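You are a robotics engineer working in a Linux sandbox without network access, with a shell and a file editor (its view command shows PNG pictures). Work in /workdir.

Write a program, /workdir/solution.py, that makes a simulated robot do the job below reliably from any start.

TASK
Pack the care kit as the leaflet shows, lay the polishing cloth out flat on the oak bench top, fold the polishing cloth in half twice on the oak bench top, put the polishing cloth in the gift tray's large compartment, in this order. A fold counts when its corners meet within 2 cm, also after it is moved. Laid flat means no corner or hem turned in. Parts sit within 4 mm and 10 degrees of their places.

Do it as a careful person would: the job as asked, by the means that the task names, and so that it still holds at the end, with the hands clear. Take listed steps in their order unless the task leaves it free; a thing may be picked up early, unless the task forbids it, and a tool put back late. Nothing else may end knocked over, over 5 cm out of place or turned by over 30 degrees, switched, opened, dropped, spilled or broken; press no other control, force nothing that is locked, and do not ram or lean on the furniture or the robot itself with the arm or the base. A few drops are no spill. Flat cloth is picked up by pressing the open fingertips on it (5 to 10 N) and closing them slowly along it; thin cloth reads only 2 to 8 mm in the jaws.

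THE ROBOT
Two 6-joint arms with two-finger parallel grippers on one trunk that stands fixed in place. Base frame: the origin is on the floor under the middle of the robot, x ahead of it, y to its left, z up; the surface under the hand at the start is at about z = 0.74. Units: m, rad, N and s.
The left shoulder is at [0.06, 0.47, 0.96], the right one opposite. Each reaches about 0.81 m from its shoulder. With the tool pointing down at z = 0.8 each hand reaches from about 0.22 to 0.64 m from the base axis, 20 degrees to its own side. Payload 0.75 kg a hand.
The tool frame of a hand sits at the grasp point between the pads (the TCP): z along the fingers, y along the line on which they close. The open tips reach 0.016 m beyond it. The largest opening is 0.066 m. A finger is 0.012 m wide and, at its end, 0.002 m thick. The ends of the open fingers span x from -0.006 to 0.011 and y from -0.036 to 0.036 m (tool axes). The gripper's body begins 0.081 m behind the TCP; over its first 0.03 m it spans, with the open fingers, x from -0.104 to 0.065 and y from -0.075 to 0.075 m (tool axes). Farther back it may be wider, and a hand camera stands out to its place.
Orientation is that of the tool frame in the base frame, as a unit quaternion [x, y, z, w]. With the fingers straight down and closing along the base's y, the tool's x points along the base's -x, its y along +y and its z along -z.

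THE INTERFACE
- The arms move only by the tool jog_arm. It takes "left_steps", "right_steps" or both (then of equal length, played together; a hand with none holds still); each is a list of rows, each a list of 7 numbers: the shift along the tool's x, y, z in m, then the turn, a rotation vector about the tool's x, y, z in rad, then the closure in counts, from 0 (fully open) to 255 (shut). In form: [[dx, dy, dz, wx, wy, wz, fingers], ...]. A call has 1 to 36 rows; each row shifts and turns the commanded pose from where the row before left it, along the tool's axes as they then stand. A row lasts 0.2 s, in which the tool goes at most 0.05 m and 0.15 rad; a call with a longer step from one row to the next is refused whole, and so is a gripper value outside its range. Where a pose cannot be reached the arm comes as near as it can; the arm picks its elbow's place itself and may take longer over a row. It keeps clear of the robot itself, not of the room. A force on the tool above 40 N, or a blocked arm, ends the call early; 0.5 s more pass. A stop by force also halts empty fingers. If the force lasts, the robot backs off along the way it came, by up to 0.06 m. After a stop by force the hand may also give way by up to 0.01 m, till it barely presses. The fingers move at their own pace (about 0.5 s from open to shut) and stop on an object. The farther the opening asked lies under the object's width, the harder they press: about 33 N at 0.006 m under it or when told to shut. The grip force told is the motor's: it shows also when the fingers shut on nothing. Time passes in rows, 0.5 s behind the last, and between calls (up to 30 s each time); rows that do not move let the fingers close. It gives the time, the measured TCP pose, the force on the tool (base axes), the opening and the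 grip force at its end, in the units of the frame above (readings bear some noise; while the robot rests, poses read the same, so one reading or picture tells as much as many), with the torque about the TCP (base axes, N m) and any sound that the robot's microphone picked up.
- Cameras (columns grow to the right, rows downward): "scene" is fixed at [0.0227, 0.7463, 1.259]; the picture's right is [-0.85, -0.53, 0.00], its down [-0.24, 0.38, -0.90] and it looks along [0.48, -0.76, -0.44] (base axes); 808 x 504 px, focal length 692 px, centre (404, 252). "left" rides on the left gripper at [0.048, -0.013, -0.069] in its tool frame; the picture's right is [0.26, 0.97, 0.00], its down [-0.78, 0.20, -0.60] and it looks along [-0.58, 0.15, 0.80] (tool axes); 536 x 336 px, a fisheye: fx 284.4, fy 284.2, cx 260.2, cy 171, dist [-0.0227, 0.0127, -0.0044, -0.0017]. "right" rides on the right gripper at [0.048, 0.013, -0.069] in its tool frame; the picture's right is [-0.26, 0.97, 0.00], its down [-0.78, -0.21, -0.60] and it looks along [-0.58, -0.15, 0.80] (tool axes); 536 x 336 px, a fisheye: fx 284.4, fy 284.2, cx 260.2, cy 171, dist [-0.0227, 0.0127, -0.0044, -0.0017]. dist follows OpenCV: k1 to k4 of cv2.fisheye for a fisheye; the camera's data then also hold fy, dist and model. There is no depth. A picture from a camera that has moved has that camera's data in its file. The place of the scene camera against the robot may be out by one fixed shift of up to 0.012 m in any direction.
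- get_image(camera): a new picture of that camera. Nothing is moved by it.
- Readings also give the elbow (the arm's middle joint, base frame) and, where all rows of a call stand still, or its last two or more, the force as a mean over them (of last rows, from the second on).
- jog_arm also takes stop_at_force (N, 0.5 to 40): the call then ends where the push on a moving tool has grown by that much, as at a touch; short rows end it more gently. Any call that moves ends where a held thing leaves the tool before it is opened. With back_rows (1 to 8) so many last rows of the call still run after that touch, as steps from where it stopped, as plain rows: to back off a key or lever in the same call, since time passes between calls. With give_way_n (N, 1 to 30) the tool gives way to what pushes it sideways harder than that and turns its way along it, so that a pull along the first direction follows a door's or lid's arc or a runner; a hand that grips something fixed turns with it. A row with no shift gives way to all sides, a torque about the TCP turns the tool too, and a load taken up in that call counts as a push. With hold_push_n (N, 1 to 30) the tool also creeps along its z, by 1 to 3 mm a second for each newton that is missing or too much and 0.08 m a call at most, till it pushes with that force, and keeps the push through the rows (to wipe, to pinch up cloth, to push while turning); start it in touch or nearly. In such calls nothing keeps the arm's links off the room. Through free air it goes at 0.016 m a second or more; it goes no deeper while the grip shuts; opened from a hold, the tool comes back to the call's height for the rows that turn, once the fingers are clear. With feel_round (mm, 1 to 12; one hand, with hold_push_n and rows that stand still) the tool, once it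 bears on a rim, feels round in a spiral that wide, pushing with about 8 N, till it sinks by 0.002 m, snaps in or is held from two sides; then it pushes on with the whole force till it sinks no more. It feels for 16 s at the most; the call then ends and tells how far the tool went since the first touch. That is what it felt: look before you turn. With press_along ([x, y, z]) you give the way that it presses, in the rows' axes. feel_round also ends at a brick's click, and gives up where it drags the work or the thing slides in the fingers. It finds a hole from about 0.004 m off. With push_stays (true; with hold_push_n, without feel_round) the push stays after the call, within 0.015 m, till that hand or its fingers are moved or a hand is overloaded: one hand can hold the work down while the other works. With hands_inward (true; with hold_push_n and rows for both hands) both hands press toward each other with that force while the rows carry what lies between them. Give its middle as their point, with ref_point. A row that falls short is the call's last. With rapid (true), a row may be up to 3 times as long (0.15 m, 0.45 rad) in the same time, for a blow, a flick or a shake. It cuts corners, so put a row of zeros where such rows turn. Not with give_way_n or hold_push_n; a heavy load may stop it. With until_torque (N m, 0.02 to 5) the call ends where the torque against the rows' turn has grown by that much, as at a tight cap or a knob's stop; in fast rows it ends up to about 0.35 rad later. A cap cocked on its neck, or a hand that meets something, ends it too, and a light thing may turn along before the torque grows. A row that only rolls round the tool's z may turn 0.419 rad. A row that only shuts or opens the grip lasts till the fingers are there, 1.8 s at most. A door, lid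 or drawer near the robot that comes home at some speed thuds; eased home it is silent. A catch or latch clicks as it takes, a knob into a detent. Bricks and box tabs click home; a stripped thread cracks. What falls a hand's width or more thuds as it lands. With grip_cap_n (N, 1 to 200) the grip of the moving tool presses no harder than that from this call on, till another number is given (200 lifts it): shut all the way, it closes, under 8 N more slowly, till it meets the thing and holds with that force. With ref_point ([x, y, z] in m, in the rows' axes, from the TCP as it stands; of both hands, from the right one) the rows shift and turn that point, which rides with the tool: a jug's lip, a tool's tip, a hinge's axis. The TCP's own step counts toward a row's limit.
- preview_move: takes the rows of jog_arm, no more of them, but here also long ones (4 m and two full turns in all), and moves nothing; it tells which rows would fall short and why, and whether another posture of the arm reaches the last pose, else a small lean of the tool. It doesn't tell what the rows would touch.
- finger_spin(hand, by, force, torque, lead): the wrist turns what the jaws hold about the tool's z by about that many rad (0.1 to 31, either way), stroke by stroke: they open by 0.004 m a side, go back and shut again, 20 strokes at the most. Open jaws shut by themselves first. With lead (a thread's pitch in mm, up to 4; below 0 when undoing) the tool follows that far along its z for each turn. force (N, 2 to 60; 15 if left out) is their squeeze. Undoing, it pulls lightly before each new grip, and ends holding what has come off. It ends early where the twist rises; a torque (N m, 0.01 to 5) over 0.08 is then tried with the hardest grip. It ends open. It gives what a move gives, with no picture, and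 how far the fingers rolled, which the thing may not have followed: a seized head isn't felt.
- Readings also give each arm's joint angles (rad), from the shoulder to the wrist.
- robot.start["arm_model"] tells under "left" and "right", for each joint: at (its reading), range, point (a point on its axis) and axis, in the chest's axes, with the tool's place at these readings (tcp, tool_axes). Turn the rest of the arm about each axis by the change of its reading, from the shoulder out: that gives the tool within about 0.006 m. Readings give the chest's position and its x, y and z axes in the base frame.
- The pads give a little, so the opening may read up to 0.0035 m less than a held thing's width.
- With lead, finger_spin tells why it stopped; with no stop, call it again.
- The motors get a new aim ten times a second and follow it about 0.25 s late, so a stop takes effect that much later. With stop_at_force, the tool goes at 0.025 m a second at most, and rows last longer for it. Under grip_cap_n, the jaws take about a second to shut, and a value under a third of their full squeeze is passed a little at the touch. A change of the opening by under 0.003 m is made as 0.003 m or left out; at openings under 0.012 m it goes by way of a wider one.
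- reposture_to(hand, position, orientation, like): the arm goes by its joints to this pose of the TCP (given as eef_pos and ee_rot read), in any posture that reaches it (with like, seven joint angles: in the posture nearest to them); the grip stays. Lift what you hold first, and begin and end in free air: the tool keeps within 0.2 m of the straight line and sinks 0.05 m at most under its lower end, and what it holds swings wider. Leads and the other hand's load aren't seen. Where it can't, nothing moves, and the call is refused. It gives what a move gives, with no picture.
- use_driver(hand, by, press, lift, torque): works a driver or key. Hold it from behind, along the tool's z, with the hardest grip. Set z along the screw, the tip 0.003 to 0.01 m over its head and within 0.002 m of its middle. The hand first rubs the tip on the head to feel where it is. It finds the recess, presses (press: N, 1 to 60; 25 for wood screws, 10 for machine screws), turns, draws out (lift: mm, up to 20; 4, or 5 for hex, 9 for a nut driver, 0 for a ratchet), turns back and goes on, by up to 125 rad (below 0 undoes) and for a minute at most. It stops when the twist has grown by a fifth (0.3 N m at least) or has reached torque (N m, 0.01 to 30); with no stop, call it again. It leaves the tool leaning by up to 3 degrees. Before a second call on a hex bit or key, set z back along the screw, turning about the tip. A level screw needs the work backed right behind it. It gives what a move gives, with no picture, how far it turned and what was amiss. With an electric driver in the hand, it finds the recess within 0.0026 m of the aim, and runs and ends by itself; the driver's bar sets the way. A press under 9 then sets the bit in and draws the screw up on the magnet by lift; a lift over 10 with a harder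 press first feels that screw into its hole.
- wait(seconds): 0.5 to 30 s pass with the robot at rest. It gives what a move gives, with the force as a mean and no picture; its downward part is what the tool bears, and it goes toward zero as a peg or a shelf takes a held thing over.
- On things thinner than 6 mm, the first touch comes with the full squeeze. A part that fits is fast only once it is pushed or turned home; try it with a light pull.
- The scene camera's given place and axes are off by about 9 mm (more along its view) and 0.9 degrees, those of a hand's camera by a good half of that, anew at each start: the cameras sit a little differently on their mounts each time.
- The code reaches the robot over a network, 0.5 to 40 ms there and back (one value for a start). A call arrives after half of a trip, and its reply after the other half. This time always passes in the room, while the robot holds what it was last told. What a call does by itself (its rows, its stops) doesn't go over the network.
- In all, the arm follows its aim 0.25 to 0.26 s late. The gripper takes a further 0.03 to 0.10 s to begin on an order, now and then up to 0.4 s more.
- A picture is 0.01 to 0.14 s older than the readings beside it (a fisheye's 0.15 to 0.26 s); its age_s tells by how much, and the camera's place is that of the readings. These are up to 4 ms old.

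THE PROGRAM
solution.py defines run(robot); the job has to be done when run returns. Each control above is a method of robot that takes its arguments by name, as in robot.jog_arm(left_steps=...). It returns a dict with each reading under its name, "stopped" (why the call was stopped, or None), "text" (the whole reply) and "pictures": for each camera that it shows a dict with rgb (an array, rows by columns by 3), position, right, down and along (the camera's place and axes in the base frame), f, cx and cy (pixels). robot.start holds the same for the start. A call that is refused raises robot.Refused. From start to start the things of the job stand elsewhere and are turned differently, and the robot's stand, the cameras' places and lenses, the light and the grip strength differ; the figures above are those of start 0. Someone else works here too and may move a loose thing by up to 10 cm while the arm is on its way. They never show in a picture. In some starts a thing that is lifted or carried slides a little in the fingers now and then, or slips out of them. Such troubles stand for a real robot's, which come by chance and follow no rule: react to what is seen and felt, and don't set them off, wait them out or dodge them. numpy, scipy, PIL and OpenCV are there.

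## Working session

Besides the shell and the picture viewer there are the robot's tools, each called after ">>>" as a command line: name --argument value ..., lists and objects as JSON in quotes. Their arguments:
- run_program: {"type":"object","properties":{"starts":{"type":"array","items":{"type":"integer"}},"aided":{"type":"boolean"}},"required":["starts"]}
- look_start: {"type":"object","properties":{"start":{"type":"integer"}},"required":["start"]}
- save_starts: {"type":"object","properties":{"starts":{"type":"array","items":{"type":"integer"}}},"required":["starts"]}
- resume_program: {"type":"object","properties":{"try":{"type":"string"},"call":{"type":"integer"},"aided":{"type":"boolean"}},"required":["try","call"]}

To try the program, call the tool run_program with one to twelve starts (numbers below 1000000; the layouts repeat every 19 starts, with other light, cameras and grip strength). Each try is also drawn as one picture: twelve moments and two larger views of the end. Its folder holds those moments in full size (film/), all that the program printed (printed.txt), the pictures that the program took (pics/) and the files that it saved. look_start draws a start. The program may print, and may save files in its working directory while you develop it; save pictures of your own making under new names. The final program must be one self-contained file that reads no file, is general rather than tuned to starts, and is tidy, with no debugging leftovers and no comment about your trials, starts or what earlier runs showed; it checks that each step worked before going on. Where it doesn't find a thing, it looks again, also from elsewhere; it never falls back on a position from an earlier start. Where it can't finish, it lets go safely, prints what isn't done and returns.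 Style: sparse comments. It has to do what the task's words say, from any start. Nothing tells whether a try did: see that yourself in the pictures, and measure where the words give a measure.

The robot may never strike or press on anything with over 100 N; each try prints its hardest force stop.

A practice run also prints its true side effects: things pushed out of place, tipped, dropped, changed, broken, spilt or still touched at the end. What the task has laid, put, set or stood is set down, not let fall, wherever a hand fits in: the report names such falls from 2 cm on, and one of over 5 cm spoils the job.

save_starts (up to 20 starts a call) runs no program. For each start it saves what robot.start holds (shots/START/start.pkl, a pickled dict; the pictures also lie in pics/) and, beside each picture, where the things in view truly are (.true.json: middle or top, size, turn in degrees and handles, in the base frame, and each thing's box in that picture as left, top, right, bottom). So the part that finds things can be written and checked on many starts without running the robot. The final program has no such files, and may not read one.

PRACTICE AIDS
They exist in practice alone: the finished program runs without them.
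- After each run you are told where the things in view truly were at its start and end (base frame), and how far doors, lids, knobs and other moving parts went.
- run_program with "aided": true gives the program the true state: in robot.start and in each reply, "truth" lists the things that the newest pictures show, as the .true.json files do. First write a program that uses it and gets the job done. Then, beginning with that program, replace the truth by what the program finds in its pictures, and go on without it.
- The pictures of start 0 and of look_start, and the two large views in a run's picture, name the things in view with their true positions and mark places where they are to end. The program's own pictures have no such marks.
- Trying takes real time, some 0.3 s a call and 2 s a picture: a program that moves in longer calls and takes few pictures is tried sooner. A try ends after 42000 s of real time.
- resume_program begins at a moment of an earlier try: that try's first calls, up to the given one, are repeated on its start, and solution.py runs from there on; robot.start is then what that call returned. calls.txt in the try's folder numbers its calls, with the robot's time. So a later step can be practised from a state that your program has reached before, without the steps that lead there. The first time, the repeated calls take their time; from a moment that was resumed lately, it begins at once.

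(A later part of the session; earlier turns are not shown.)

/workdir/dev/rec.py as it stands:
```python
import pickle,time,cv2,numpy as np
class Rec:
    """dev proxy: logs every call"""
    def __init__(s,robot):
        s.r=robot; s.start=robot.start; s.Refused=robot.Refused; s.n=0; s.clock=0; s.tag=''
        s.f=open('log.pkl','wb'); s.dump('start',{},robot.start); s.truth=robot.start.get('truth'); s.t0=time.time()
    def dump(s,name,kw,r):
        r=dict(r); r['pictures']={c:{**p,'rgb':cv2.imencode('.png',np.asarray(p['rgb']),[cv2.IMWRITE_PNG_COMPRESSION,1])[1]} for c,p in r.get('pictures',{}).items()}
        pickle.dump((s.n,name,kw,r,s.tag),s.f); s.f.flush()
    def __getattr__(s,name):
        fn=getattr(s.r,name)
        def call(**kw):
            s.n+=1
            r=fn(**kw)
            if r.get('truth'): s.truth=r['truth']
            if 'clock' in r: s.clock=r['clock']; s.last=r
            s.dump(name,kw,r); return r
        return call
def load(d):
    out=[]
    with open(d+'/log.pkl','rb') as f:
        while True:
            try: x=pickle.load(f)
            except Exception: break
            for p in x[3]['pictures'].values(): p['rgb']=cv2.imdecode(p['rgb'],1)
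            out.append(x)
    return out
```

```bash
cd /workdir && cat src/i_packer.py
```

```text
class Packer:
    """Stands the parts in their pockets: one hand carries them, the other one's camera helps to aim."""
    BACK = 0.05

    def __init__(self, rig, tray, bench, arm):
        self.rig, self.tray, self.bench, self.arm, self.watcher = rig, tray, bench, arm, rig.other(arm)
        self.parts, self.held = {}, None

    def note(self, name, part):
        self.parts[name], self.rig.room[name] = part, [part.solid()] if part else []
        self.tray.contents = [part.solid() for part in self.parts.values() if part]

    def screens(self, name):
        return [solid for other in ("tray", *SHAPES) if other != name for solid in self.rig.room.get(other, [])]

    def sightings(self, name, views):
        return Part.sightings(name, views, self.rig.room.get("leaflet", []))

    def review(self, views):
        """Looks in new views for the parts that are missing or no longer where they were."""
        for name in SHAPES:
            if self.parts.get(name):
                part = self.parts[name].fitted(views, (6, 3), (0.003,) * 3 + (0.03,) * 3)
                share, count = part.support(views, self.screens(name))
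                if share > 0.25 or count < 100 * len(views) ** 0.5:
                    continue
            found = (Part.find(name, views, near, self.screens(name)) for near in self.sightings(name, views))
            self.note(name, next(filter(None, found), None))

    def likely_places(self, name):
        for _ in range(2):
            if self.parts.get(name):
                yield self.parts[name].centre
        for ahead in (0.32, 0.38):
            for arm in self.rig.arms:
                self.rig.park(arm)
            views = sweep(self.rig, ahead)
            views += inspect(self.rig, self.arm, at(self.tray.place + (0, 0.17 * self.arm.outward, 0), BENCH_Z), 0.35,
                             ((-1.4, 0.6), (ahead, 0.5)))
            self.find_tray(views)
            self.review(views)
            yield from self.sightings(name, views)

    def locate(self, name):
        """Finds a part anew in close pictures, if need be after a look over the whole bench."""
        for attempt, near in enumerate(self.likely_places(name)):
            ahead = bearing(near - self.arm.chain.shoulder) + 0.4 * math.sin(2 * attempt)
            views = inspect(self.rig, self.arm, near, 0.22, ((ahead + 1.2, 0.6), (ahead, 0.15), (ahead - 1.0, 0.65)))
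            self.note(name, Part.find(name, views, near, self.screens(name)))
            found = self.parts[name]
            self.review(views)
            if found:
                return found
        raise Trouble(f"the {name} is nowhere to be seen")

    def find_tray(self, views):
        for distance in (0.0, 0.3, 0.42):
            if distance:
                views = inspect(self.rig, self.watcher, at(self.tray.place, Tray.TOP), distance, ((1.2, 0.5), (0.3, 0.4)))
            if views and self.tray.follow(views):
                self.rig.room["tray"] = self.tray.solids()
                return
        raise Trouble("the gift tray is nowhere to be seen")

    def seats(self, name):
        """The poses in which a part sits in its pocket."""
        shape = SHAPES[name]
        turns = [rz(k * math.pi / 12) for k in range(24)] if shape.radius else [np.eye(3), rx(math.pi), ry(math.pi), rz(math.pi)]
        return [Part(name, self.tray.pocket(name) + shape.half[2] * UP, rz(self.tray.yaw) @ R) for R in turns]

    def nearest_seat(self, part):
        seat = max(self.seats(part.name), key=lambda s: np.trace(s.R.T @ part.R))
        return Part(part.name, seat.centre, swing(part.R[:, 2], UP) @ part.R) if part.shape.radius else seat

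    def packed(self, part):
        seat = self.nearest_seat(part)
        return norm((part.centre - seat.centre) * (1, 1, 0.8)) < 0.005 and norm(rotvec(seat.R.T @ part.R)) < 0.12

    def rests(self, part, upright):
        """Poses on a free part of the bench, in which a part can be set down to be taken better."""
        shape, shoulder = part.shape, self.arm.chain.shoulder
        places = [at(shoulder + reach * heading(a), BENCH_Z + 0.004) for reach in (0.38, 0.42) for a in np.arange(-0.6, 0.7, 0.1)]
        place = min(places, key=lambda p: norm(p - part.centre) - 10 * min(0.11, self.rig.gap(p[None], ("bench", part.name))))
        turns = [np.eye(3), rx(math.pi)][:1 if shape.radius else 2] if upright else [ry(-math.pi / 2) @ rz(a) for a in (0, math.pi)]
        return [Part(part.name, at(place, BENCH_Z + (shape.half[2] if upright else shape.radius or shape.half[0])),
                     rz(bearing(place - shoulder) + yaw) @ R) for R in turns for yaw in (np.arange(-3, 3, 0.3) if upright else (-0.8, 0, 0.8))]

    def strain(self, name, poses, opening, ample):
        """A cost for how awkward and tight some poses of the hand are; infinite if one cannot be taken."""
        joints = [self.arm.solve(*pose, None, 0.012) for pose in poses]
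        if any(q is None or q[4] < 0.2 or abs(q[3]) > 1.5 or np.abs(q - joints[0]).max() > 1 for q in joints):
            return math.inf
        room = min(self.rig.hand_gap(pose, opening, (name,), ("bench", "board")) for pose in poses)
        floor = self.rig.gap(poses[0][0] + finger_points(round(opening, 3)) @ poses[0][1].T, (name,))
        if room < 0.003 or floor < 0.001:
            return math.inf
        stretch = norm(self.arm.chain.links(joints[0])[0][3] - self.arm.chain.shoulder) / self.arm.chain.span
        return 200 * max(0.0, ample - room) + 0.1 * abs(joints[0][5]) + max(0.0, 0.6 - joints[0][4]) + 10 * max(0.0, stretch - 0.93)

    def grasps(self, part):
        """For each slant of the fingers against the part's axis, the best pose and opening to take it with."""
        shape = part.shape
        frames = [[rz(k * math.pi / 12) for k in range(24)]] if shape.radius else [
            [rx(flip) @ rz(k * math.pi / 2)] for flip in (0, math.pi) for k in range(4)]
        top = shape.profile[shape.profile[:, 0] > shape.radius - 0.0003, 2].max() if shape.radius else shape.half[2]
        for group, slant in itertools.product(frames, np.arange(-2.7, 2.71, 0.15)):
            holds = sorted((20 * abs(below - 0.007 - 0.01 * abs(slant)) + 60 * (0.011 - depth) + 60 * (0.018 - play), below, depth, play)
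                           for below in (0.008, 0.015, 0.022, 0.03) for depth in (0.011, 0.007, 0.004) for play in (0.018, 0.011))
            options = [(math.inf,)]
            for frame in group:
                R = part.R @ frame @ downward(0, slant)
                if R[2, 2] > -0.45 or abs(R[2, 1]) > 0.33 or not shape.radius and abs(slant) > 1.6:
                    continue
                width = 2 * (shape.radius or abs(frame[:, 1] @ shape.half))
                for cost, below, depth, play in holds:
                    cost += abs(R[2, 1]) + 0.6 * abs(slant - 0.25)
                    if cost < options[-1][0]:
                        p = part.centre + (top - below) * part.R @ frame[:, 2] - R @ (TIPS - depth * UP)
                        opening = min(OPEN, width + play)
                        cost += self.strain(part.name, [(p - s * self.BACK * R[:, 2], R) for s in (0, 0.4, 1)], opening, 0.011)
                        if cost < options[-1][0]:
                            held = Part(part.name, part.centre, part.R @ frame if shape.radius else part.R)
                            options.append((cost, (p, R), opening, held.seen_from((p, R))))
            yield from options[1:][-1:]

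    def placing(self, held, opening, goals):
        """The cost of the easiest of the goals for a part in the hand, and that goal."""
        def cost(goal):
            p, R = held.carrier(goal)
            return self.strain(held.name, [(p, R), (p + 0.04 * UP, R), (p - self.BACK * R[:, 2], R)], opening, 0.007)
        return min(((cost(goal), goal) for goal in goals), key=lambda option: option[0])

    def destinations(self, part):
        return self.seats(part.name), self.rests(part, True), self.rests(part, False)

    def plan(self, part):
        """The best grasp, and whether it leads straight to the pocket (0) or to a rest on the bench (1, 2)."""
        grasps = sorted(self.grasps(part), key=lambda grasp: grasp[0])
        for kind, goals in enumerate(self.destinations(part)):
            least, best = math.inf, None
            for cost, pose, opening, held in grasps:
                total = cost + self.placing(held, opening - 0.006, goals)[0] if cost < least else math.inf
                if total < least:
                    least, best = total, (pose, opening, held)
            if best:
                return best, kind
        raise Trouble(f"there is no room to take the {part.name}")

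    def take(self, part, pose, opening, held):
        rig, arm, (p, R) = self.rig, self.arm, pose
        rig.go(arm, arm.solve(p - self.BACK * R[:, 2], R), opening, still=1)
        view = rig.look(arm)
        seen = part.fitted([view], (12, 6, 3), (0.004, 0.004, 0, 0, 0, 0))
        if seen.support([view])[0] < 0.12 or norm(seen.centre - part.centre) > 0.008:
            raise Trouble(f"the {part.name} has moved")
        p = p + (seen.centre - part.centre) @ R[:, 1] * R[:, 1]
        rig.move({arm: [(p - 0.025 * R[:, 2], R)]}, 0.06, trust=1)
        rig.move({arm: [(p, R)]}, 0.04, trust=0)
        rig.settle(arm, within=0.001, tries=3)
        held = held.carried_by((p, R)).seen_from(arm.pose())
        rig.grip([arm], max(0.0, opening - 0.026), 5)
        rig.grip([arm], 0.0)
        if not opening - 0.026 < arm.width < opening - 0.005:
            raise Trouble(f"the fingers have missed the {part.name}")
        self.note(part.name, None)
        self.held, arm.load = held, held.surface()
        rig.move({arm: [(p + 0.03 * UP, R)]}, 0.06)

    def watch(self):
        """Measures with both hands' cameras how the part sits in the hand; tells whether the tray is there."""
        pocket = self.tray.pocket(self.held.name)
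        views = self.tray.follow([self.rig.look(arm) for arm in self.rig.arms])
        if not views or norm(self.tray.pocket(self.held.name) - pocket) > 0.012:
            return False
        part = self.held.carried_by(self.arm.pose()).fitted(views, (14, 10, 5, 3))
        if part.support(views)[0] < 0.35:
            part = Part.find(part.name, views, part.centre) or part
        if part.support(views)[0] < 0.2:
            raise Trouble(f"the {part.name} cannot be seen in the hand")
        self.held, self.rig.room["tray"] = part.seen_from(self.arm.pose()), self.tray.solids()
        return True

    def bring(self):
        """Holds the part over its pocket, with the other hand's camera beside it."""
        rig, arm = self.rig, self.arm
        cost, seat = self.placing(self.held, arm.width + 0.012, self.seats(self.held.name))
        if cost == math.inf:
            raise Trouble(f"the {seat.name}'s pocket is out of reach")
        p, R = self.held.carrier(seat)
        rig.go(arm, arm.solve(p + 0.04 * UP, R), speed=0.15)
        for distance, aside in itertools.product((0.25, 0.32), (0.75, 0.4, 1.1)):
            toward = self.tray.yaw + aside * arm.outward
            q = viewpoint(rig, self.watcher, at(seat.centre, Tray.TOP + 0.025), distance, toward, 0.85, toward)
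            with contextlib.suppress(Trouble):
                return rig.go(self.watcher, q, OPEN, alone=False, still=1)

    def height(self):
        return self.held.carried_by(self.arm.pose()).centre[2] - self.held.shape.half[2] - Tray.FLOOR

    def lower(self, height, speed):
        p, R = self.held.carrier(self.nearest_seat(self.held.carried_by(self.arm.pose())))
        self.rig.move({self.arm: [(p + height * UP, R)]}, speed, trust=0)

    def insert(self):
        arm, depth = self.arm, Tray.TOP - Tray.FLOOR
        self.bring()
        for _ in range(9):
            if not self.watch():
                self.find_tray([])
                self.bring()
                continue
            (p, R), held = arm.pose(), self.held
            foot = held.centre - held.R[:, 2] * held.shape.half[2] * np.sign(R[2] @ held.R[:, 2])
            miss = p + R @ foot - self.tray.pocket(held.name)
            self.lower(depth + 0.004, 0.04)
            self.rig.settle(arm, foot)
            if norm(miss[:2]) > 0.002 or miss[2] > depth + 0.012:
                continue
            self.lower(depth - 0.006, 0.02)
            if self.height() > depth - 0.003:
                self.rig.push(arm, [arm.row(arm.goal, 0.0)] * 2, 4, feel_round=3)
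            if self.height() < depth - 0.003:
                self.lower(depth / 2, 0.03) if self.height() > depth / 2 else None
            if self.height() < depth - 0.007:
                self.lower(0.0, 0.03)
                return self.release()
            self.lower(depth + 0.008, 0.04)
        raise Trouble(f"the {self.held.name} does not go into its pocket")

    def set_down(self):
        arm, held = self.arm, self.held
        for goals in self.destinations(held.carried_by(arm.pose()))[1:]:
            cost, goal = self.placing(held, arm.width + 0.012, goals)
            if cost < math.inf:
                p, R = held.carrier(goal)
                self.rig.go(arm, arm.solve(p + 0.03 * UP, R), speed=0.15, trust=1)
                self.rig.move({arm: [(p - 0.002 * UP, R)]}, 0.03, trust=0)
                return self.release()
        raise Trouble(f"the {held.name} cannot be set down")

    def release(self):
        rig, arm = self.rig, self.arm
        if self.held and arm.width > 0.01:
            self.note(self.held.name, self.held.carried_by(arm.pose()))
        if arm.opening < arm.width + 0.002:
            rig.grip([arm], min(OPEN, arm.width + 0.012), 3)
        self.held, arm.load, (p, R) = None, np.zeros((0, 3)), arm.aim()
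        rig.move({arm: [(p - self.BACK * R[:, 2], R)]}, 0.06, still=1)

    def confirm(self, name):
        """Whether both cameras show a part that was just let go sitting in its pocket."""
        views = [self.rig.look(arm) for arm in self.rig.arms]
        views = self.tray.follow(views) or views
        self.note(name, self.parts[name].fitted(views))
        return self.packed(self.parts[name]) and self.parts[name].support(views, self.screens(name))[0] > 0.3

    def advance(self, name):
        """Takes a part one step toward its pocket; tells whether it sits there."""
        with contextlib.suppress(Trouble):
            self.rig.park(self.watcher)
        part = self.locate(name)
        if self.packed(part):
            return True
        grasp, kind = self.plan(part)
        self.take(part, *grasp)
        self.set_down() if kind else self.insert()
        return not kind and self.confirm(name)

    def pack(self, views):
        self.review(views)
        todo = list(SHAPES)
        for _ in range(30):
            try:
                if self.advance(todo[0]):
                    todo.pop(0)
            except Trouble:
                todo.append(todo.pop(0))
                with contextlib.suppress(Trouble):
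                    self.set_down() if self.held and self.arm.width > 0.01 else self.release()
            todo += [name for name, part in self.parts.items() if name not in todo and not (part and self.packed(part))]
            if not todo:
                return
        raise Trouble("not in its pocket: " + ", ".join(todo))
```

```bash
cd /workdir && cat src/a_geom.py src/f_survey.py dev/x_pack.py dev/ed.py dev/tracer.py
```

```text
"""Pack the care kit, then spread the polishing cloth, fold it twice and put it in the tray."""
import contextlib
import copy
import functools
import itertools
import math

import cv2
import numpy as np
from scipy import ndimage
from scipy.optimize import least_squares
from scipy.spatial.transform import Rotation

UP = np.array([0.0, 0.0, 1.0])
BENCH_Z = 0.74
OPEN = 0.066
TIP = 0.016


def unit(v):
    v = np.asarray(v, float)
    return v / np.maximum(np.linalg.norm(v, axis=-1, keepdims=True), 1e-12)


def norm(v):
    return float(np.linalg.norm(v))


def wrap(a):
    return (a + math.pi) % (2 * math.pi) - math.pi


def rot(v):
    return cv2.Rodrigues(np.asarray(v, float))[0]


def rotvec(R):
    return Rotation.from_matrix(R).as_rotvec()


def rx(a):
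    c, s = math.cos(a), math.sin(a)
    return np.array([[1, 0, 0], [0, c, -s], [0, s, c]])


def ry(a):
    c, s = math.cos(a), math.sin(a)
    return np.array([[c, 0, s], [0, 1, 0], [-s, 0, c]])


def rz(a):
    c, s = math.cos(a), math.sin(a)
    return np.array([[c, -s, 0], [s, c, 0], [0, 0, 1]])


def heading(a):
    return np.array([math.cos(a), math.sin(a), 0.0])


def bearing(v):
    return math.atan2(v[1], v[0])


def at(xy, z):
    return np.array([xy[0], xy[1], z], float)


def angle(a, b):
    return math.acos(float(np.clip(unit(a) @ unit(b), -1, 1)))


def swing(a, b):
    """The smallest rotation that takes direction a to direction b."""
    return rot(unit(np.cross(a, b)) * angle(a, b))


def downward(yaw, lean=0.0, toward=None):
    """Fingers down, camera looking along yaw, the fingers leant to point toward a bearing."""
    toward = yaw if toward is None else toward
    return rot(np.cross(heading(toward), UP) * lean) @ rz(yaw) @ np.diag([-1.0, 1.0, -1.0])


def blend(R0, R1, share):
    return R0 @ rot(rotvec(R0.T @ R1) * share)


class Solid:
    """A box, rounded about its z axis by a radius; with no width of its own it is a cylinder."""

    def __init__(self, centre, R, half, radius=0.0):
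        self.centre, self.R, self.half, self.radius = np.array(centre, float), R, np.array(half, float), radius

    def gaps(self, points):
        x, y, z = (np.abs((points - self.centre) @ self.R) - self.half).T
        side = np.hypot(np.maximum(x, 0), np.maximum(y, 0)) + np.minimum(np.maximum(x, y), 0) - self.radius
        return np.hypot(np.maximum(side, 0), np.maximum(z, 0)) + np.minimum(np.maximum(side, z), 0)


def walls(centre, yaw, half, height, thickness):
    """The four walls of an open box on the bench."""
    return [Solid(at(centre, BENCH_Z + height / 2) + heading(yaw + k * math.pi / 2) * (half[k % 2] - thickness / 2),
                  rz(yaw + k * math.pi / 2), (thickness / 2, half[1 - k % 2], height / 2)) for k in range(4)]


class Chain:
    """Kinematics of one arm: waist, shoulder, elbow, forearm roll, wrist pitch, wrist roll."""
    TOOL = np.array([[0.0, 0, 1], [0, 1, 0], [-1, 0, 0]])
    USED = [0, 1, 3, 4, 5, 6]

    def __init__(self, model, chest):
        pts = np.array(model["point"])
        s = math.copysign(1.0, model["axis"][0][2])
        self.sign = np.array([s, 1, 1, s, 1, s])
        self.limits = np.array(model["range"])[self.USED]
        self.shoulder = pts[1] + chest
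        self.upper, self.fore = norm(pts[3] - pts[1]), norm(pts[5] - pts[3])
        self.span = self.upper + self.fore - 0.003
        self.hand = norm(np.array(model["tcp"]) - pts[5])
        self.crook = angle(pts[3] - pts[1], UP) - model["at"][1]

    def joints(self, reading):
        return np.array(reading)[self.USED] * self.sign

    def links(self, q):
        """Points on the joints' axes, the axes, and the tool's pose."""
        waist = rz(q[0])
        elbow = self.shoulder + self.upper * (waist @ ry(q[1] + self.crook))[:, 2]
        fore = waist @ ry(q[1] + q[2] - math.pi / 2) @ rx(q[3])
        wrist = elbow + self.fore * fore[:, 0]
        R = fore @ ry(q[4]) @ rx(q[5]) @ self.TOOL
        points = np.array([self.shoulder, self.shoulder, elbow, wrist, wrist, wrist])
        axes = np.array([UP, waist[:, 1], waist[:, 1], fore[:, 0], fore[:, 1], R[:, 2]])
        return points, axes, wrist + self.hand * R[:, 2], R

    def pose(self, q):
        return self.links(q)[2:]

    def jacobian(self, q):
        points, axes, p, _ = self.links(q)
        return np.vstack([np.cross(axes, p - points).T, axes.T])

    def solve(self, p, R, near=None, slack=0.0):
        """Joint angles for a tool pose, or None where it is out of reach."""
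        w = p - self.hand * R[:, 2] - self.shoulder
        d, a, b = norm(w), self.upper, self.fore
        if not 0.12 < d < self.span - slack:
            return None
        q0 = bearing(w)
        first = math.atan2(math.hypot(w[0], w[1]), w[2]) - math.acos((a * a + d * d - b * b) / (2 * a * d))
        second = first + math.pi - math.acos((a * a + b * b - d * d) / (2 * a * b))
        q1 = first - self.crook
        M = (rz(q0) @ ry(second - math.pi / 2)).T @ R @ self.TOOL.T
        pitch = math.acos(max(-1.0, min(1.0, M[0, 0])))
        roll, spin = math.atan2(M[1, 0], -M[2, 0]), math.atan2(M[0, 1], M[0, 2])
        options = [np.array([q0, q1, second - q1, roll, pitch, spin]),
                   np.array([q0, q1, second - q1, wrap(roll + math.pi), -pitch, wrap(spin + math.pi)])]
        q = min(options, key=lambda o: abs(o[3] - (0.0 if near is None else near[3])))
        margin = 0.02 + 5 * slack
        inside = np.all(q > self.limits[:, 0] + margin) and np.all(q < self.limits[:, 1] - margin)
        return q if inside else None


def is_cloth(c):
    r, g, b = c[..., 0], c[..., 1], c[..., 2]
    return (b > 1.16 * g + 2) & (r > 1.08 * g) & (b > 0.97 * r) & (b < 1.7 * r)


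def is_pale(c):
    return (c.min(-1) > 70) & (c.min(-1) > 0.68 * c.max(-1)) & (c[..., 0] > 0.97 * c[..., 2])


def viewpoint(rig, arm, target, distance, toward, slant, yaw=None, ray=(-0.35, 0.0, 0.94)):
    """Joint angles from which the hand's camera looks at a target, slanted toward a bearing, or nearly so."""
    options = []
    for relax in (0, 0.15, 0.3, 0.45, 0.6, 0.9):
        sight = heading(toward) * math.sin(slant) - UP * math.cos(slant)
        sight = sight + relax * unit(at(target - arm.chain.shoulder, 0))
        for turn in np.arange(-3, 3.1, 0.25):
            R = swing(downward(turn) @ ray, sight) @ downward(turn)
            q = arm.solve(arm.facing(target, distance, R, ray), R, None, 0.005)
            if q is not None and abs(q[3]) < 1.4:
                options.append((8 * relax + (np.abs(q - arm.goal).max() if yaw is None else 2 * abs(wrap(turn - yaw))), q))
    options.sort(key=lambda option: option[0])
    return next((q for _, q in options if rig.arm_gap(arm, q, OPEN) > 0.025 and rig.apart(arm, q) > 0.025), None)


def inspect(rig, arm, target, distance, ways):
    """Pictures of a target from those of the given bearings and slants that the arm can manage."""
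    views = []
    for toward, slant in ways:
        with contextlib.suppress(Trouble):
            rig.go(arm, viewpoint(rig, arm, target, distance, toward, slant), OPEN, alone=False, still=1)
            views.append(rig.look(arm))
    return views


def sweep(rig, ahead):
    """Pictures of the whole bench from high up."""
    views = []
    for aside, leans in ((0.2, (-0.12, 0.25, 0.6)), (0.46, (0.6, 0.25, -0.12))):
        for lean in leans:
            tracks = {}
            for arm in rig.arms:
                R = downward(0, lean)
                tracks[arm] = [arm.solve(np.array([ahead, aside * arm.outward, 1.27]) + arm.chain.hand * R[:, 2], R)]
            rig.follow(tracks, opening=OPEN, still=1)
            views += [rig.look(arm) for arm in rig.arms]
    return views


def survey(rig):
    """Finds the tray and calibrates the arms on it; gives the tray and all the pictures taken."""
    views, tray = [], None
    for ahead in (0.32, 0.38):
        views += sweep(rig, ahead)
        fingers = {arm: match_fingers(arm, [v for v in views if v.arm is arm]) for arm in rig.arms}
        for view in views:
            view.update()
        tray = Tray.find(views)
        if tray:
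            break
    else:
        raise Trouble("the gift tray was not found")
    rig.room["unseen"] = [Solid(at(tray.place, BENCH_Z), np.eye(3), (1, 1, 0.09))]
    close = []
    for arm in rig.arms:
        s = arm.outward
        for distance, toward, slant, yaw in ((0.36, 0, 0.35, 0), (0.25, 0, 0.5, -0.3), (0.26, -1.2, 0.6, -1.2),
                                             (0.33, -1.2, 0.2, -1.7), (0.26, 0.5, 0.45, 0.6)):
            rig.go(arm, viewpoint(rig, arm, at(tray.place, Tray.TOP), distance, toward * s, slant, yaw * s), still=1)
            close.append(rig.look(arm))
        rig.park(arm)
    calibrate(tray, close, fingers, (25, 12))
    fits = calibrate(tray, close + views, fingers, (6, 3))
    if np.median(fits[:len(close)]) < 0.6:
        raise Trouble("the gift tray's edges were not found")
    del rig.room["unseen"]
    rig.room["tray"] = tray.solids()
    return tray, close + views
import sys; sys.path[:0]=['/workdir/dev']
from tracer import *
def pst():
    n=G.ctx.get('name'); t=truth(n)
    return '' if not t else 'T%s t%d'%(mm(np.array(t['centre'])+G.off-[0,0,.74]),t['tilt'])
Part.brief=lambda p:'%s t%.1f'%(mm(p.centre-[0,0,.74]),math.degrees(angle(p.R[:,2],UP)))
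_adv=Packer.advance
def adv(s,n):
    G.ctx['name']=n; G.ctx['count']=G.ctx.get('count',0)+1
    if G.ctx['count']>G.ctx.get('cap',9): raise RuntimeError('cap')
    return _adv(s,n)
Packer.advance=adv
_w=Packer.watch
def watch(s):
    h0=s.held; t0=s.tray.place.copy(); r=_w(s); p=s.held.carried_by(s.arm.pose()); foot=p.centre-p.R[:,2]*p.shape.half[2]*np.sign(p.R[2,2]); se=s.nearest_seat(p)
    log('  miss',((foot-s.tray.pocket(p.name))*1000).round(1),'rot',np.degrees(rotvec(p.R@se.R.T)).round(1),'dheld',((s.held.centre-h0.centre)*1000).round(1),'%.1f'%math.degrees(angle(s.held.R[:,2],h0.R[:,2])),'dtray',((s.tray.place-t0)*1000).round(1)); return r
Packer.watch=watch
_play=Rig.play
def play(s,rows,*a,**k):
    _play(s,rows,*a,**k)
    if 'feel_round' in k: log('  FEEL',G.rec.last['text'].split('chest axes')[-1][55:300].replace('\n',' '))
    if G.rec.tag in('insert','lower') and s.left in rows:
        pk=G.ctx['pk']; p=pk.held.carried_by(s.left.pose()); log('    at',((p.centre-p.R[:,2]*p.shape.half[2]*np.sign(p.R[2,2])-pk.tray.pocket(p.name))*1000).round(1),s.left.force.round(),G.rec.tag)
Rig.play=play
_pl=Packer.plan
def plan(s,p):
    g,k=_pl(s,p); log('  plan kind',k,'lean %.0f'%math.degrees(angle(g[0][1][:,2],-UP)),'slant %.0f'%math.degrees(angle(g[2].R[:,2],-UP)),'held',mm(g[2].centre)); return g,k
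Packer.plan=plan
trace(Packer,'advance locate take bring insert set_down release confirm find_tray',saving=('advance',),state=pst)
def setup(robot):
    rig=Rig(begin(robot)); tray,views=survey(rig); bench=Bench(views,tray); rig.room.update(bench.solids)
    if truth('gift tray'): G.off=at(tray.place[:2]-truth('gift tray')['centre'][:2],0)
    pk=Packer(rig,tray,bench,rig.left); G.ctx=dict(f=pk,pk=pk,quiet=('board',))
    return rig,tray,bench,views,pk
@guarded
def run(robot):
    rig,tray,bench,views,pk=setup(robot)
    pk.pack(views)
"""ed.sub(file,old,new); ed.fn(file,name,new_source) replaces a def (method or function)"""
import re,glob
def path(f): return glob.glob('/workdir/src/%s_*.py'%f)[0] if len(f)==1 else f
def sub(f,a,b):
    p=path(f); s=open(p).read(); assert s.count(a)==1,(s.count(a),a); open(p,'w').write(s.replace(a,b))
def fn(f,name,new):
    p=path(f); L=open(p).read().split('\n')
    I=[i for i,l in enumerate(L) if re.match(r'\s*(def|class) %s\b'%name,l)]; assert len(I)==1,(name,I); i=I[0]
    ind=len(L[i])-len(L[i].lstrip()); j=i+1
    while j<len(L) and (not L[j].strip() or len(L[j])-len(L[j].lstrip())>ind): j+=1
    while not L[j-1].strip(): j-=1
    while L[i-1].strip().startswith('@'): i-=1
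    new=new.strip('\n').split('\n') if new.strip() else []
    if not new:
        while not L[i-1].strip(): i-=1
    open(p,'w').write('\n'.join(L[:i]+new+L[j:]))
"""dev harness: traces kit methods into log.txt, saves states for resuming"""
import sys,os,re,time,pickle,functools,traceback,io; sys.path[:0]=['/workdir/dev']
import kit
from kit import *
from rec import Rec
np.set_printoptions(precision=4,suppress=True,linewidth=200)
class G: rec=None; depth=0; T={}; off=np.zeros(3); f=None; ctx={}; base=0
def mm(v): return np.round(np.asarray(v)*1000).astype(int).tolist()
def log(*a): print('%4d %4d'%(G.rec.n,G.rec.clock),' '*G.depth,*a,file=G.f,flush=True)
def truth(n):
    for t in G.rec.truth or []: G.T[t['name']]=t
    return G.T.get(n)
def cloth():
    c=truth('polishing cloth')
    return '' if not c else '%s %.2f'%(str(mm(np.array(c['own_corners'])+G.off-[0,0,.74])).replace(' ',''),c['lies_open'])
def start_no(): return int(re.search(r'start(\d+)',os.getcwd()).group(1))
class P(pickle.Pickler):
    def persistent_id(s,o):
        if isinstance(o,Rec): return 'rec'
        if isinstance(o,View): return 'view'
kit.Lens.__getstate__=lambda s:{k:v for k,v in s.__dict__.items() if k!='grid'}
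def _set(s,d): s.__dict__.update(d); s.grid=s.rays(np.dstack(np.meshgrid(np.arange(s.shape[1]),np.arange(s.shape[0]))))
kit.Lens.__setstate__=_set
class U(pickle.Unpickler):
    def persistent_load(s,k): return G.rec if k=='rec' else None
def save():
    with open('state%d.pkl'%G.rec.n,'wb') as f: P(f).dump((G.ctx,G.off,G.T))
def restore(d,n):
    G.ctx,G.off,G.T=U(open('/workdir/runs/%s/state%d.pkl'%(d,n),'rb')).load(); G.rec.n=n; return G.ctx
def begin(robot):
    G.rec=Rec(robot); G.f=open('log.txt','w'); return G.rec
def brief(r):
    if isinstance(r,Outline): return 'share %.2f'%r.share+(' c%s short %d '%(mm(r.centre[:2]),r.shortfall()[0]*1000)+' '.join('(%d,%d a%.1f s%.1f)'%(*mm(c.place[:2]),c.angle,c.score) for c in r.corners) if r.share>.04 else '')
    if isinstance(r,Basket): return '%s %.0f'%(mm(r.place[:2]),math.degrees(r.yaw))
    if isinstance(r,np.ndarray): return str(mm(r)) if r.size<4 else ''
    if isinstance(r,Arm): return r.side
    if isinstance(r,(bool,np.bool_,str)): return str(r)
    if isinstance(r,float): return '%.3f'%r
    if hasattr(r,'brief'): return r.brief()
    return ''
def trace(cls,names,saving=(),state=cloth):
    for n in names.split():
        def w(fn,n=n):
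            @functools.wraps(fn)
            def g(s,*a,**k):
                if n in saving: save()
                n0=G.rec.n; G.depth+=1; tag=G.rec.tag; G.rec.tag=n
                try: r=fn(s,*a,**k)
                except Exception as e:
                    G.depth-=1; G.rec.tag=tag; log('%s@%d'%(n,n0),'RAISED',repr(e)[:110]); raise
                G.depth-=1; G.rec.tag=tag; log('%s@%d'%(n,n0),brief(a[0]) if a and isinstance(a[0],(Arm,str)) else '',brief(r),'w%.1f/%.1f'%tuple(x.width*1000 for x in s.rig.arms),state()); return r
            return g
        setattr(cls,n,w(getattr(cls,n)))
_follow=Rig.follow
def follow(s,tracks,*a,**k):
    for arm,t in tracks.items():
        t=[arm.goal]+list(t)
        if len(t)==2: t=list(np.linspace(t[0],t[1],6))
        t=t[::max(1,len(t)//12)]+t[-1:]
        pts=np.vstack([p+np.vstack([finger_points(round(arm.width,3)),HAND_BODY])@R.T for p,R in map(arm.pose,t)])
        for n,so in s.room.items():
            if n not in('bench','unseen') and so and n not in G.ctx.get('quiet',()):
                g=min(x.gaps(pts).min() for x in so)
                if g<.003: log('  near',arm.side,n,round(g*1000))
    T={a:[a.goal]+list(tracks.get(a,[a.goal]*len(next(iter(tracks.values()))))) for a in s.arms}
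    g=min(s.apart(s.left,a,b) for a,b in list(zip(T[s.left],T[s.right]))[::3])
    if g<0: log('  arms apart',round(g*1000))
    try: return _follow(s,tracks,*a,**k)
    except Stopped as e: log('  stopped',str(e)[:100]); raise
Rig.follow=follow
def guarded(fn):
    def run(robot):
        try: fn(robot)
        except Exception as ex:
            log('EXC',repr(ex),[(f.name,f.lineno) for f in traceback.extract_tb(ex.__traceback__) if f.name!='g'][1:])
    return run
def cached(rig):
    """calibration and bench of starts 0-18 from the stored survey"""
    E,pl,T=pickle.load(open('/workdir/tmp/cal%d.pkl'%start_no(),'rb')); bench,basket=pickle.load(open('/workdir/tmp/bench%d.pkl'%start_no(),'rb'))
    for a in rig.arms: a.errors=E[a.side]
    tray=Tray(pl); G.off=at(pl[:2]-T['gift tray']['centre'][:2],0); G.T=T
    rig.room.update(bench.solids,tray=tray.solids(),basket=basket.solids())
    return tray,bench,basket
def resume(robot,d,n,call=None):
    begin(robot); c=restore(d,n); rig=c['f'].rig
    if call:
        G.rec.n=call
        for a in rig.arms: a.read(robot.start); a.rest(); a.opening=0 if a.width<.02 else a.width
    return c
def pic(*cs):
    for c in cs or ['scene']: G.rec.get_image(camera=c)
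    log('pic',*[mm(a.tips()-[0,0,.74]) for a in G.ctx['f'].rig.arms],cloth())
def stepwise(rig,*cs):
    mv=rig.move
    def move(paths,*a,**k):
        for i in range(len(next(iter(paths.values())))):
            mv({x:p[i:i+1] for x,p in paths.items()},*a,**k); pic(*cs)
    rig.move=move
```

```bash
cd /workdir && cat src/h_parts.py
```

```text
class Shape:
    """A part's form, as samples of the edges between its facets; z runs from its foot to its top.

    A sample holds its place, the edge's direction, the way out of its facet, and the normals of that
    facet and of the next; `painted` tells which of the two have the part's own hue.
    """

    def __init__(self, hue, samples, half, profile=np.zeros((1, 3))):
        self.hue, self.half, self.profile, self.radius = np.array(hue), np.array(half), profile, profile[:, 0].max()
        self.samples = np.array([s[:5] for s in samples], float).transpose(1, 0, 2)
        self.painted = np.array([s[5:] for s in samples], bool).T

    @classmethod
    def turned(cls, hue, profile):
        """A round part from rows of height, radius (both in mm) and whether the band below has the hue."""
        points = np.array([(0, 0, 0)] + [(r, 0, z) for z, r, _ in profile]) / 1000
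        points[:, 2] -= points[-1, 2] / 2
        runs, painted, y = unit(np.diff(points, axis=0)), [row[2] for row in profile], heading(math.pi / 2)
        normals, samples, step = np.cross(y, runs), [], math.pi / 18
        for i, (run, normal) in enumerate(zip(runs, normals)):
            places = np.linspace(points[i], points[i + 1], int((points[i + 1] - points[i])[2] / 0.0025) + 1)[1:-1]
            for s in (-1, 1):
                samples += [(p, run, s * y, rz(-s * step / 2) @ normal, rz(s * step / 2) @ normal, painted[i], painted[i])
                            for p in places]
                if 0 <= i + s < len(runs):
                    samples.append((points[i + (s > 0)], y, s * run, normal, normals[i + s], painted[i], painted[i + s]))
        samples = [(*np.array(s[:5]) @ rz(k * step).T, *s[5:]) for k in range(36) for s in samples]
        return cls(hue, samples, (0, 0, points[-1, 2]), points)

    @classmethod
    def box(cls, hue, half):
        samples = []
        for a, b in itertools.permutations(np.vstack([np.eye(3), -np.eye(3)]), 2):
            run = np.cross(a, b)
            shares = np.linspace(-1, 1, int(abs(run @ half) / 0.0012))[1:-1]
            samples += [((a + b + t * run) * half, run, b, a, b, 1, 1) for t in shares]
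        return cls(hue, samples, half)

    def has_hue(self, c):
        ratios = (c[..., ::2] + 4) / np.maximum(c[..., 1:2] + 4, 1)
        return ((ratios > self.hue[:, 0]) & (ratios < self.hue[:, 1])).all(-1) & (c.max(-1) > 24)

    def hides(self, points, eye):
        """Which points of the surface lie behind a wider band."""
        x, y, z = (points + unit(eye - points) * np.array([0.003, 0.007, 0.012, 0.018, 0.026])[:, None, None]).T
        return (np.hypot(x, y) < np.interp(z, self.profile[1:-1, 2], self.profile[1:-1, 0], 0, 0) - 0.0005).any(1)

    def attitudes(self):
        """Orientations spread over all that look different."""
        if self.radius:
            return [rz(yaw) @ ry(tilt) for tilt in np.linspace(0, math.pi, 9)
                    for yaw in np.linspace(0, 2 * math.pi, int(16 * math.sin(tilt)) + 1, endpoint=False)]
        return [rz(yaw) @ turn(tilt) @ rest for yaw in np.arange(8) * math.pi / 8 for tilt in (-0.8, 0, 0.8)
                for turn, rest in ((rx, np.eye(3)), (ry, rx(math.pi / 2)), (ry, ry(math.pi / 2)))]


STICK = [(0, 9.2, 1), (0.9, 10, 1), (20, 10, 1), (50.2, 10, 0), (63.1, 10, 1), (64, 9, 1), (64, 0, 1)]
BOTTLE = [(0, 13.7, 1), (1.5, 14.8, 1), (16, 15, 1), (49.5, 15, 0), (55, 14.3, 1), (61.6, 10, 1), (76, 10, 0), (76, 0, 0)]
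JAR = [(0, 21.3, 0), (4.8, 21.9, 0), (32.9, 21.9, 1), (48, 21.8, 0), (48, 0, 0)]
SHAPES = {"buffing block": Shape.box(((1.28, 2.1), (0.92, 1.3)), (0.0247, 0.0107, 0.0227)),
          "polish stick": Shape.turned(((0.4, 0.92), (0.35, 0.72)), STICK),
          "gem wash bottle": Shape.turned(((0.4, 1.15), (1.35, 3.0)), BOTTLE),
          "silver dip jar": Shape.turned(((0.2, 0.82), (0.74, 1.04)), JAR),
          "rouge stick": Shape.turned(((1.95, 4.0), (0.64, 1.0)), STICK)}


class Part:
    """One of the kit's parts at a pose."""

    def __init__(self, name, centre, R):
        self.name, self.shape, self.centre, self.R = name, SHAPES[name], np.array(centre, float), R

    def moved(self, motion):
        return Part(self.name, self.centre + motion[:3], rot(motion[3:]) @ self.R)

    def seen_from(self, pose):
        return Part(self.name, (self.centre - pose[0]) @ pose[1], pose[1].T @ self.R)

    def carried_by(self, pose):
        return Part(self.name, pose[0] + pose[1] @ self.centre, pose[1] @ self.R)

    def carrier(self, goal):
        """For a part given in tool axes, the tool's pose that brings it to the goal."""
        return goal.centre - goal.R @ self.R.T @ self.centre, goal.R @ self.R.T

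    def solid(self):
        return Solid(self.centre, self.R, self.shape.half, self.shape.radius)

    def surface(self):
        return self.centre + self.shape.samples[0, ::7] @ self.R.T

    def edges(self, view):
        """Places, pixels and normals of the outline and the colour borders; which have the hue inside."""
        (point, run, out, normal, other), (painted, next_painted) = self.shape.samples, self.shape.painted
        eye = (view.c - self.centre) @ self.R
        rim = ((eye - point) * other).sum(1) < 0
        k = np.flatnonzero((((eye - point) * normal).sum(1) > 0) & (rim | painted & ~next_painted))
        if self.shape.radius:
            k = k[~self.shape.hides(point[k], eye)]
        points, out = self.centre + point[k] @ self.R.T, np.where(rim[k, None], normal[k] + other[k], out[k])
        return points, *view.normals(points, run[k] @ self.R.T, out @ self.R.T), painted[k]

    def match(self, view, reach):
        """Model points with the pixels and normals of the edges found for them."""
        (points, uv, n, painted), hue = self.edges(view), self.shape.has_hue

        def accept(a, b, rise):
            return np.where(painted[:, None], hue(a) & (rise > 7), is_pale(a) & (rise > 12) & (reach < 7)) & ~hue(b)
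        good, uv = view.find_edges(uv, n, reach, lambda d: np.linalg.norm(d - d.mean(-1, keepdims=True) / 2, axis=-1), accept)
        return points[good], uv[good], n[good]

    def fitted(self, views, reaches=(10, 5, 3), spread=(0.01,) * 3 + (0.3,) * 3):
        part = self
        for reach in reaches:
            part = part.moved(fit_motion(views, [part.match(v, reach) for v in views], part.centre, spread, reach / 5))
        return part

    def support(self, views, screens=()):
        """The share of the part's edges that the views bear out, and how many were in sight."""
        found = expected = 0
        for view in views:
            points, uv, n = self.match(view, 3)
            found += (view.sees(points, screens) & (np.abs(((view.pixels(points) - uv) * n).sum(1)) < 1.5)).sum()
            expected += view.sees(self.edges(view)[0], screens).sum()
        return found / max(expected, 1), expected

    @staticmethod
    def sightings(name, views, decoys):
        """The places where most views agree on the part's hue, away from other things that have it."""
        def patches(view):
            count, labels, stats, middles = cv2.connectedComponentsWithStats(
                morph(SHAPES[name].has_hue(view.rgb) & (view.clear > 0), cv2.MORPH_CLOSE, 2).astype(np.uint8))
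            ranges = np.linalg.norm(view.on_plane(middles, BENCH_Z + 0.05) - view.c, axis=1)
            small = stats[:, 2:4].max(1) * ranges / view.lens.f[0] < 0.11
            return view.clear * (1 + (small[labels] & (labels > 0))).astype(np.uint8)
        plan = Plan((0.15, -0.6), (0.85, 0.75), 0.005)
        points = np.array([np.dstack([plan.xy, np.full(plan.shape, BENCH_Z + h)]) for h in np.arange(0.01, 0.075, 0.01)])
        votes = np.array([sample(patches(v), v.pixels(points), cv2.INTER_NEAREST) for v in views])
        score = ndimage.uniform_filter((votes == 2).sum(0) / ((votes > 0).sum(0) + 2), (1, 3, 3))
        points, score = points[score > 0.2], score[score > 0.2]
        for solid in decoys:
            score[solid.gaps(points) < 0.025] = 0
        for _ in range(4):
            if score.any():
                yield points[score.argmax()]
                score[np.linalg.norm(points - points[score.argmax()], axis=1) < 0.06] = 0

    @classmethod
    def find(cls, name, views, near, screens=()):
        """The pose near a place that best explains the views, or None."""
        blobs = {}
        for view in sorted(views, key=lambda v: norm(v.c - near)):
            around = view.lens.grid @ (unit(near - view.c) @ view.R) > math.cos(0.065 / norm(near - view.c))
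            mask = morph(SHAPES[name].has_hue(view.rgb) & around & (view.clear > 0), cv2.MORPH_OPEN, 1)
            if mask.sum() > 40 and view.sees(near + 0.02 * np.vstack([np.eye(3), -np.eye(3)])).all() and len(blobs) < 6:
                x, y, w, h = cv2.boundingRect(mask.astype(np.uint8))
                off = cv2.distanceTransform((~morph(mask, cv2.MORPH_GRADIENT, 1)).astype(np.uint8), cv2.DIST_L2, 3)
                blobs[view] = view.rays([x + w / 2, y + h / 2]), np.minimum(off, 8)
        if len(blobs) < 2:
            return None

        def placed(R):
            part, across = cls(name, near, R), [np.eye(3) - np.outer(ray, ray) for ray, _ in blobs.values()]
            for _ in range(2):
                outlines = [uv[painted] for _, uv, _, painted in map(part.edges, blobs)]
                shifts = [(ray - v.rays((uv.min(0) + uv.max(0)) / 2)) * norm(part.centre - v.c) if len(uv) else 0 * ray
                          for (v, (ray, _)), uv in zip(blobs.items(), outlines)]
                part.centre += np.linalg.lstsq(np.vstack(across), np.concatenate(shifts), rcond=0.05)[0]
            misses = [sample(blobs[v][1], uv[painted]) for v in blobs for _, uv, _, painted in [part.edges(v)]]
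            return np.concatenate(misses + [[8.0]]).mean(), part
        guesses = sorted(map(placed, SHAPES[name].attitudes()), key=lambda guess: guess[0])[:6]
        part = max((p.fitted(blobs, (10, 8, 5, 3)) for _, p in guesses), key=lambda p: p.support(blobs, screens)[0])
        twin = cls(name, part.centre, part.R @ ry(math.pi if part.shape.radius else math.pi / 2)).fitted(blobs)
        part = max(part, twin, key=lambda p: p.support(blobs, screens)[0])
        return part if part.support(blobs, screens)[0] > 0.4 else None
```

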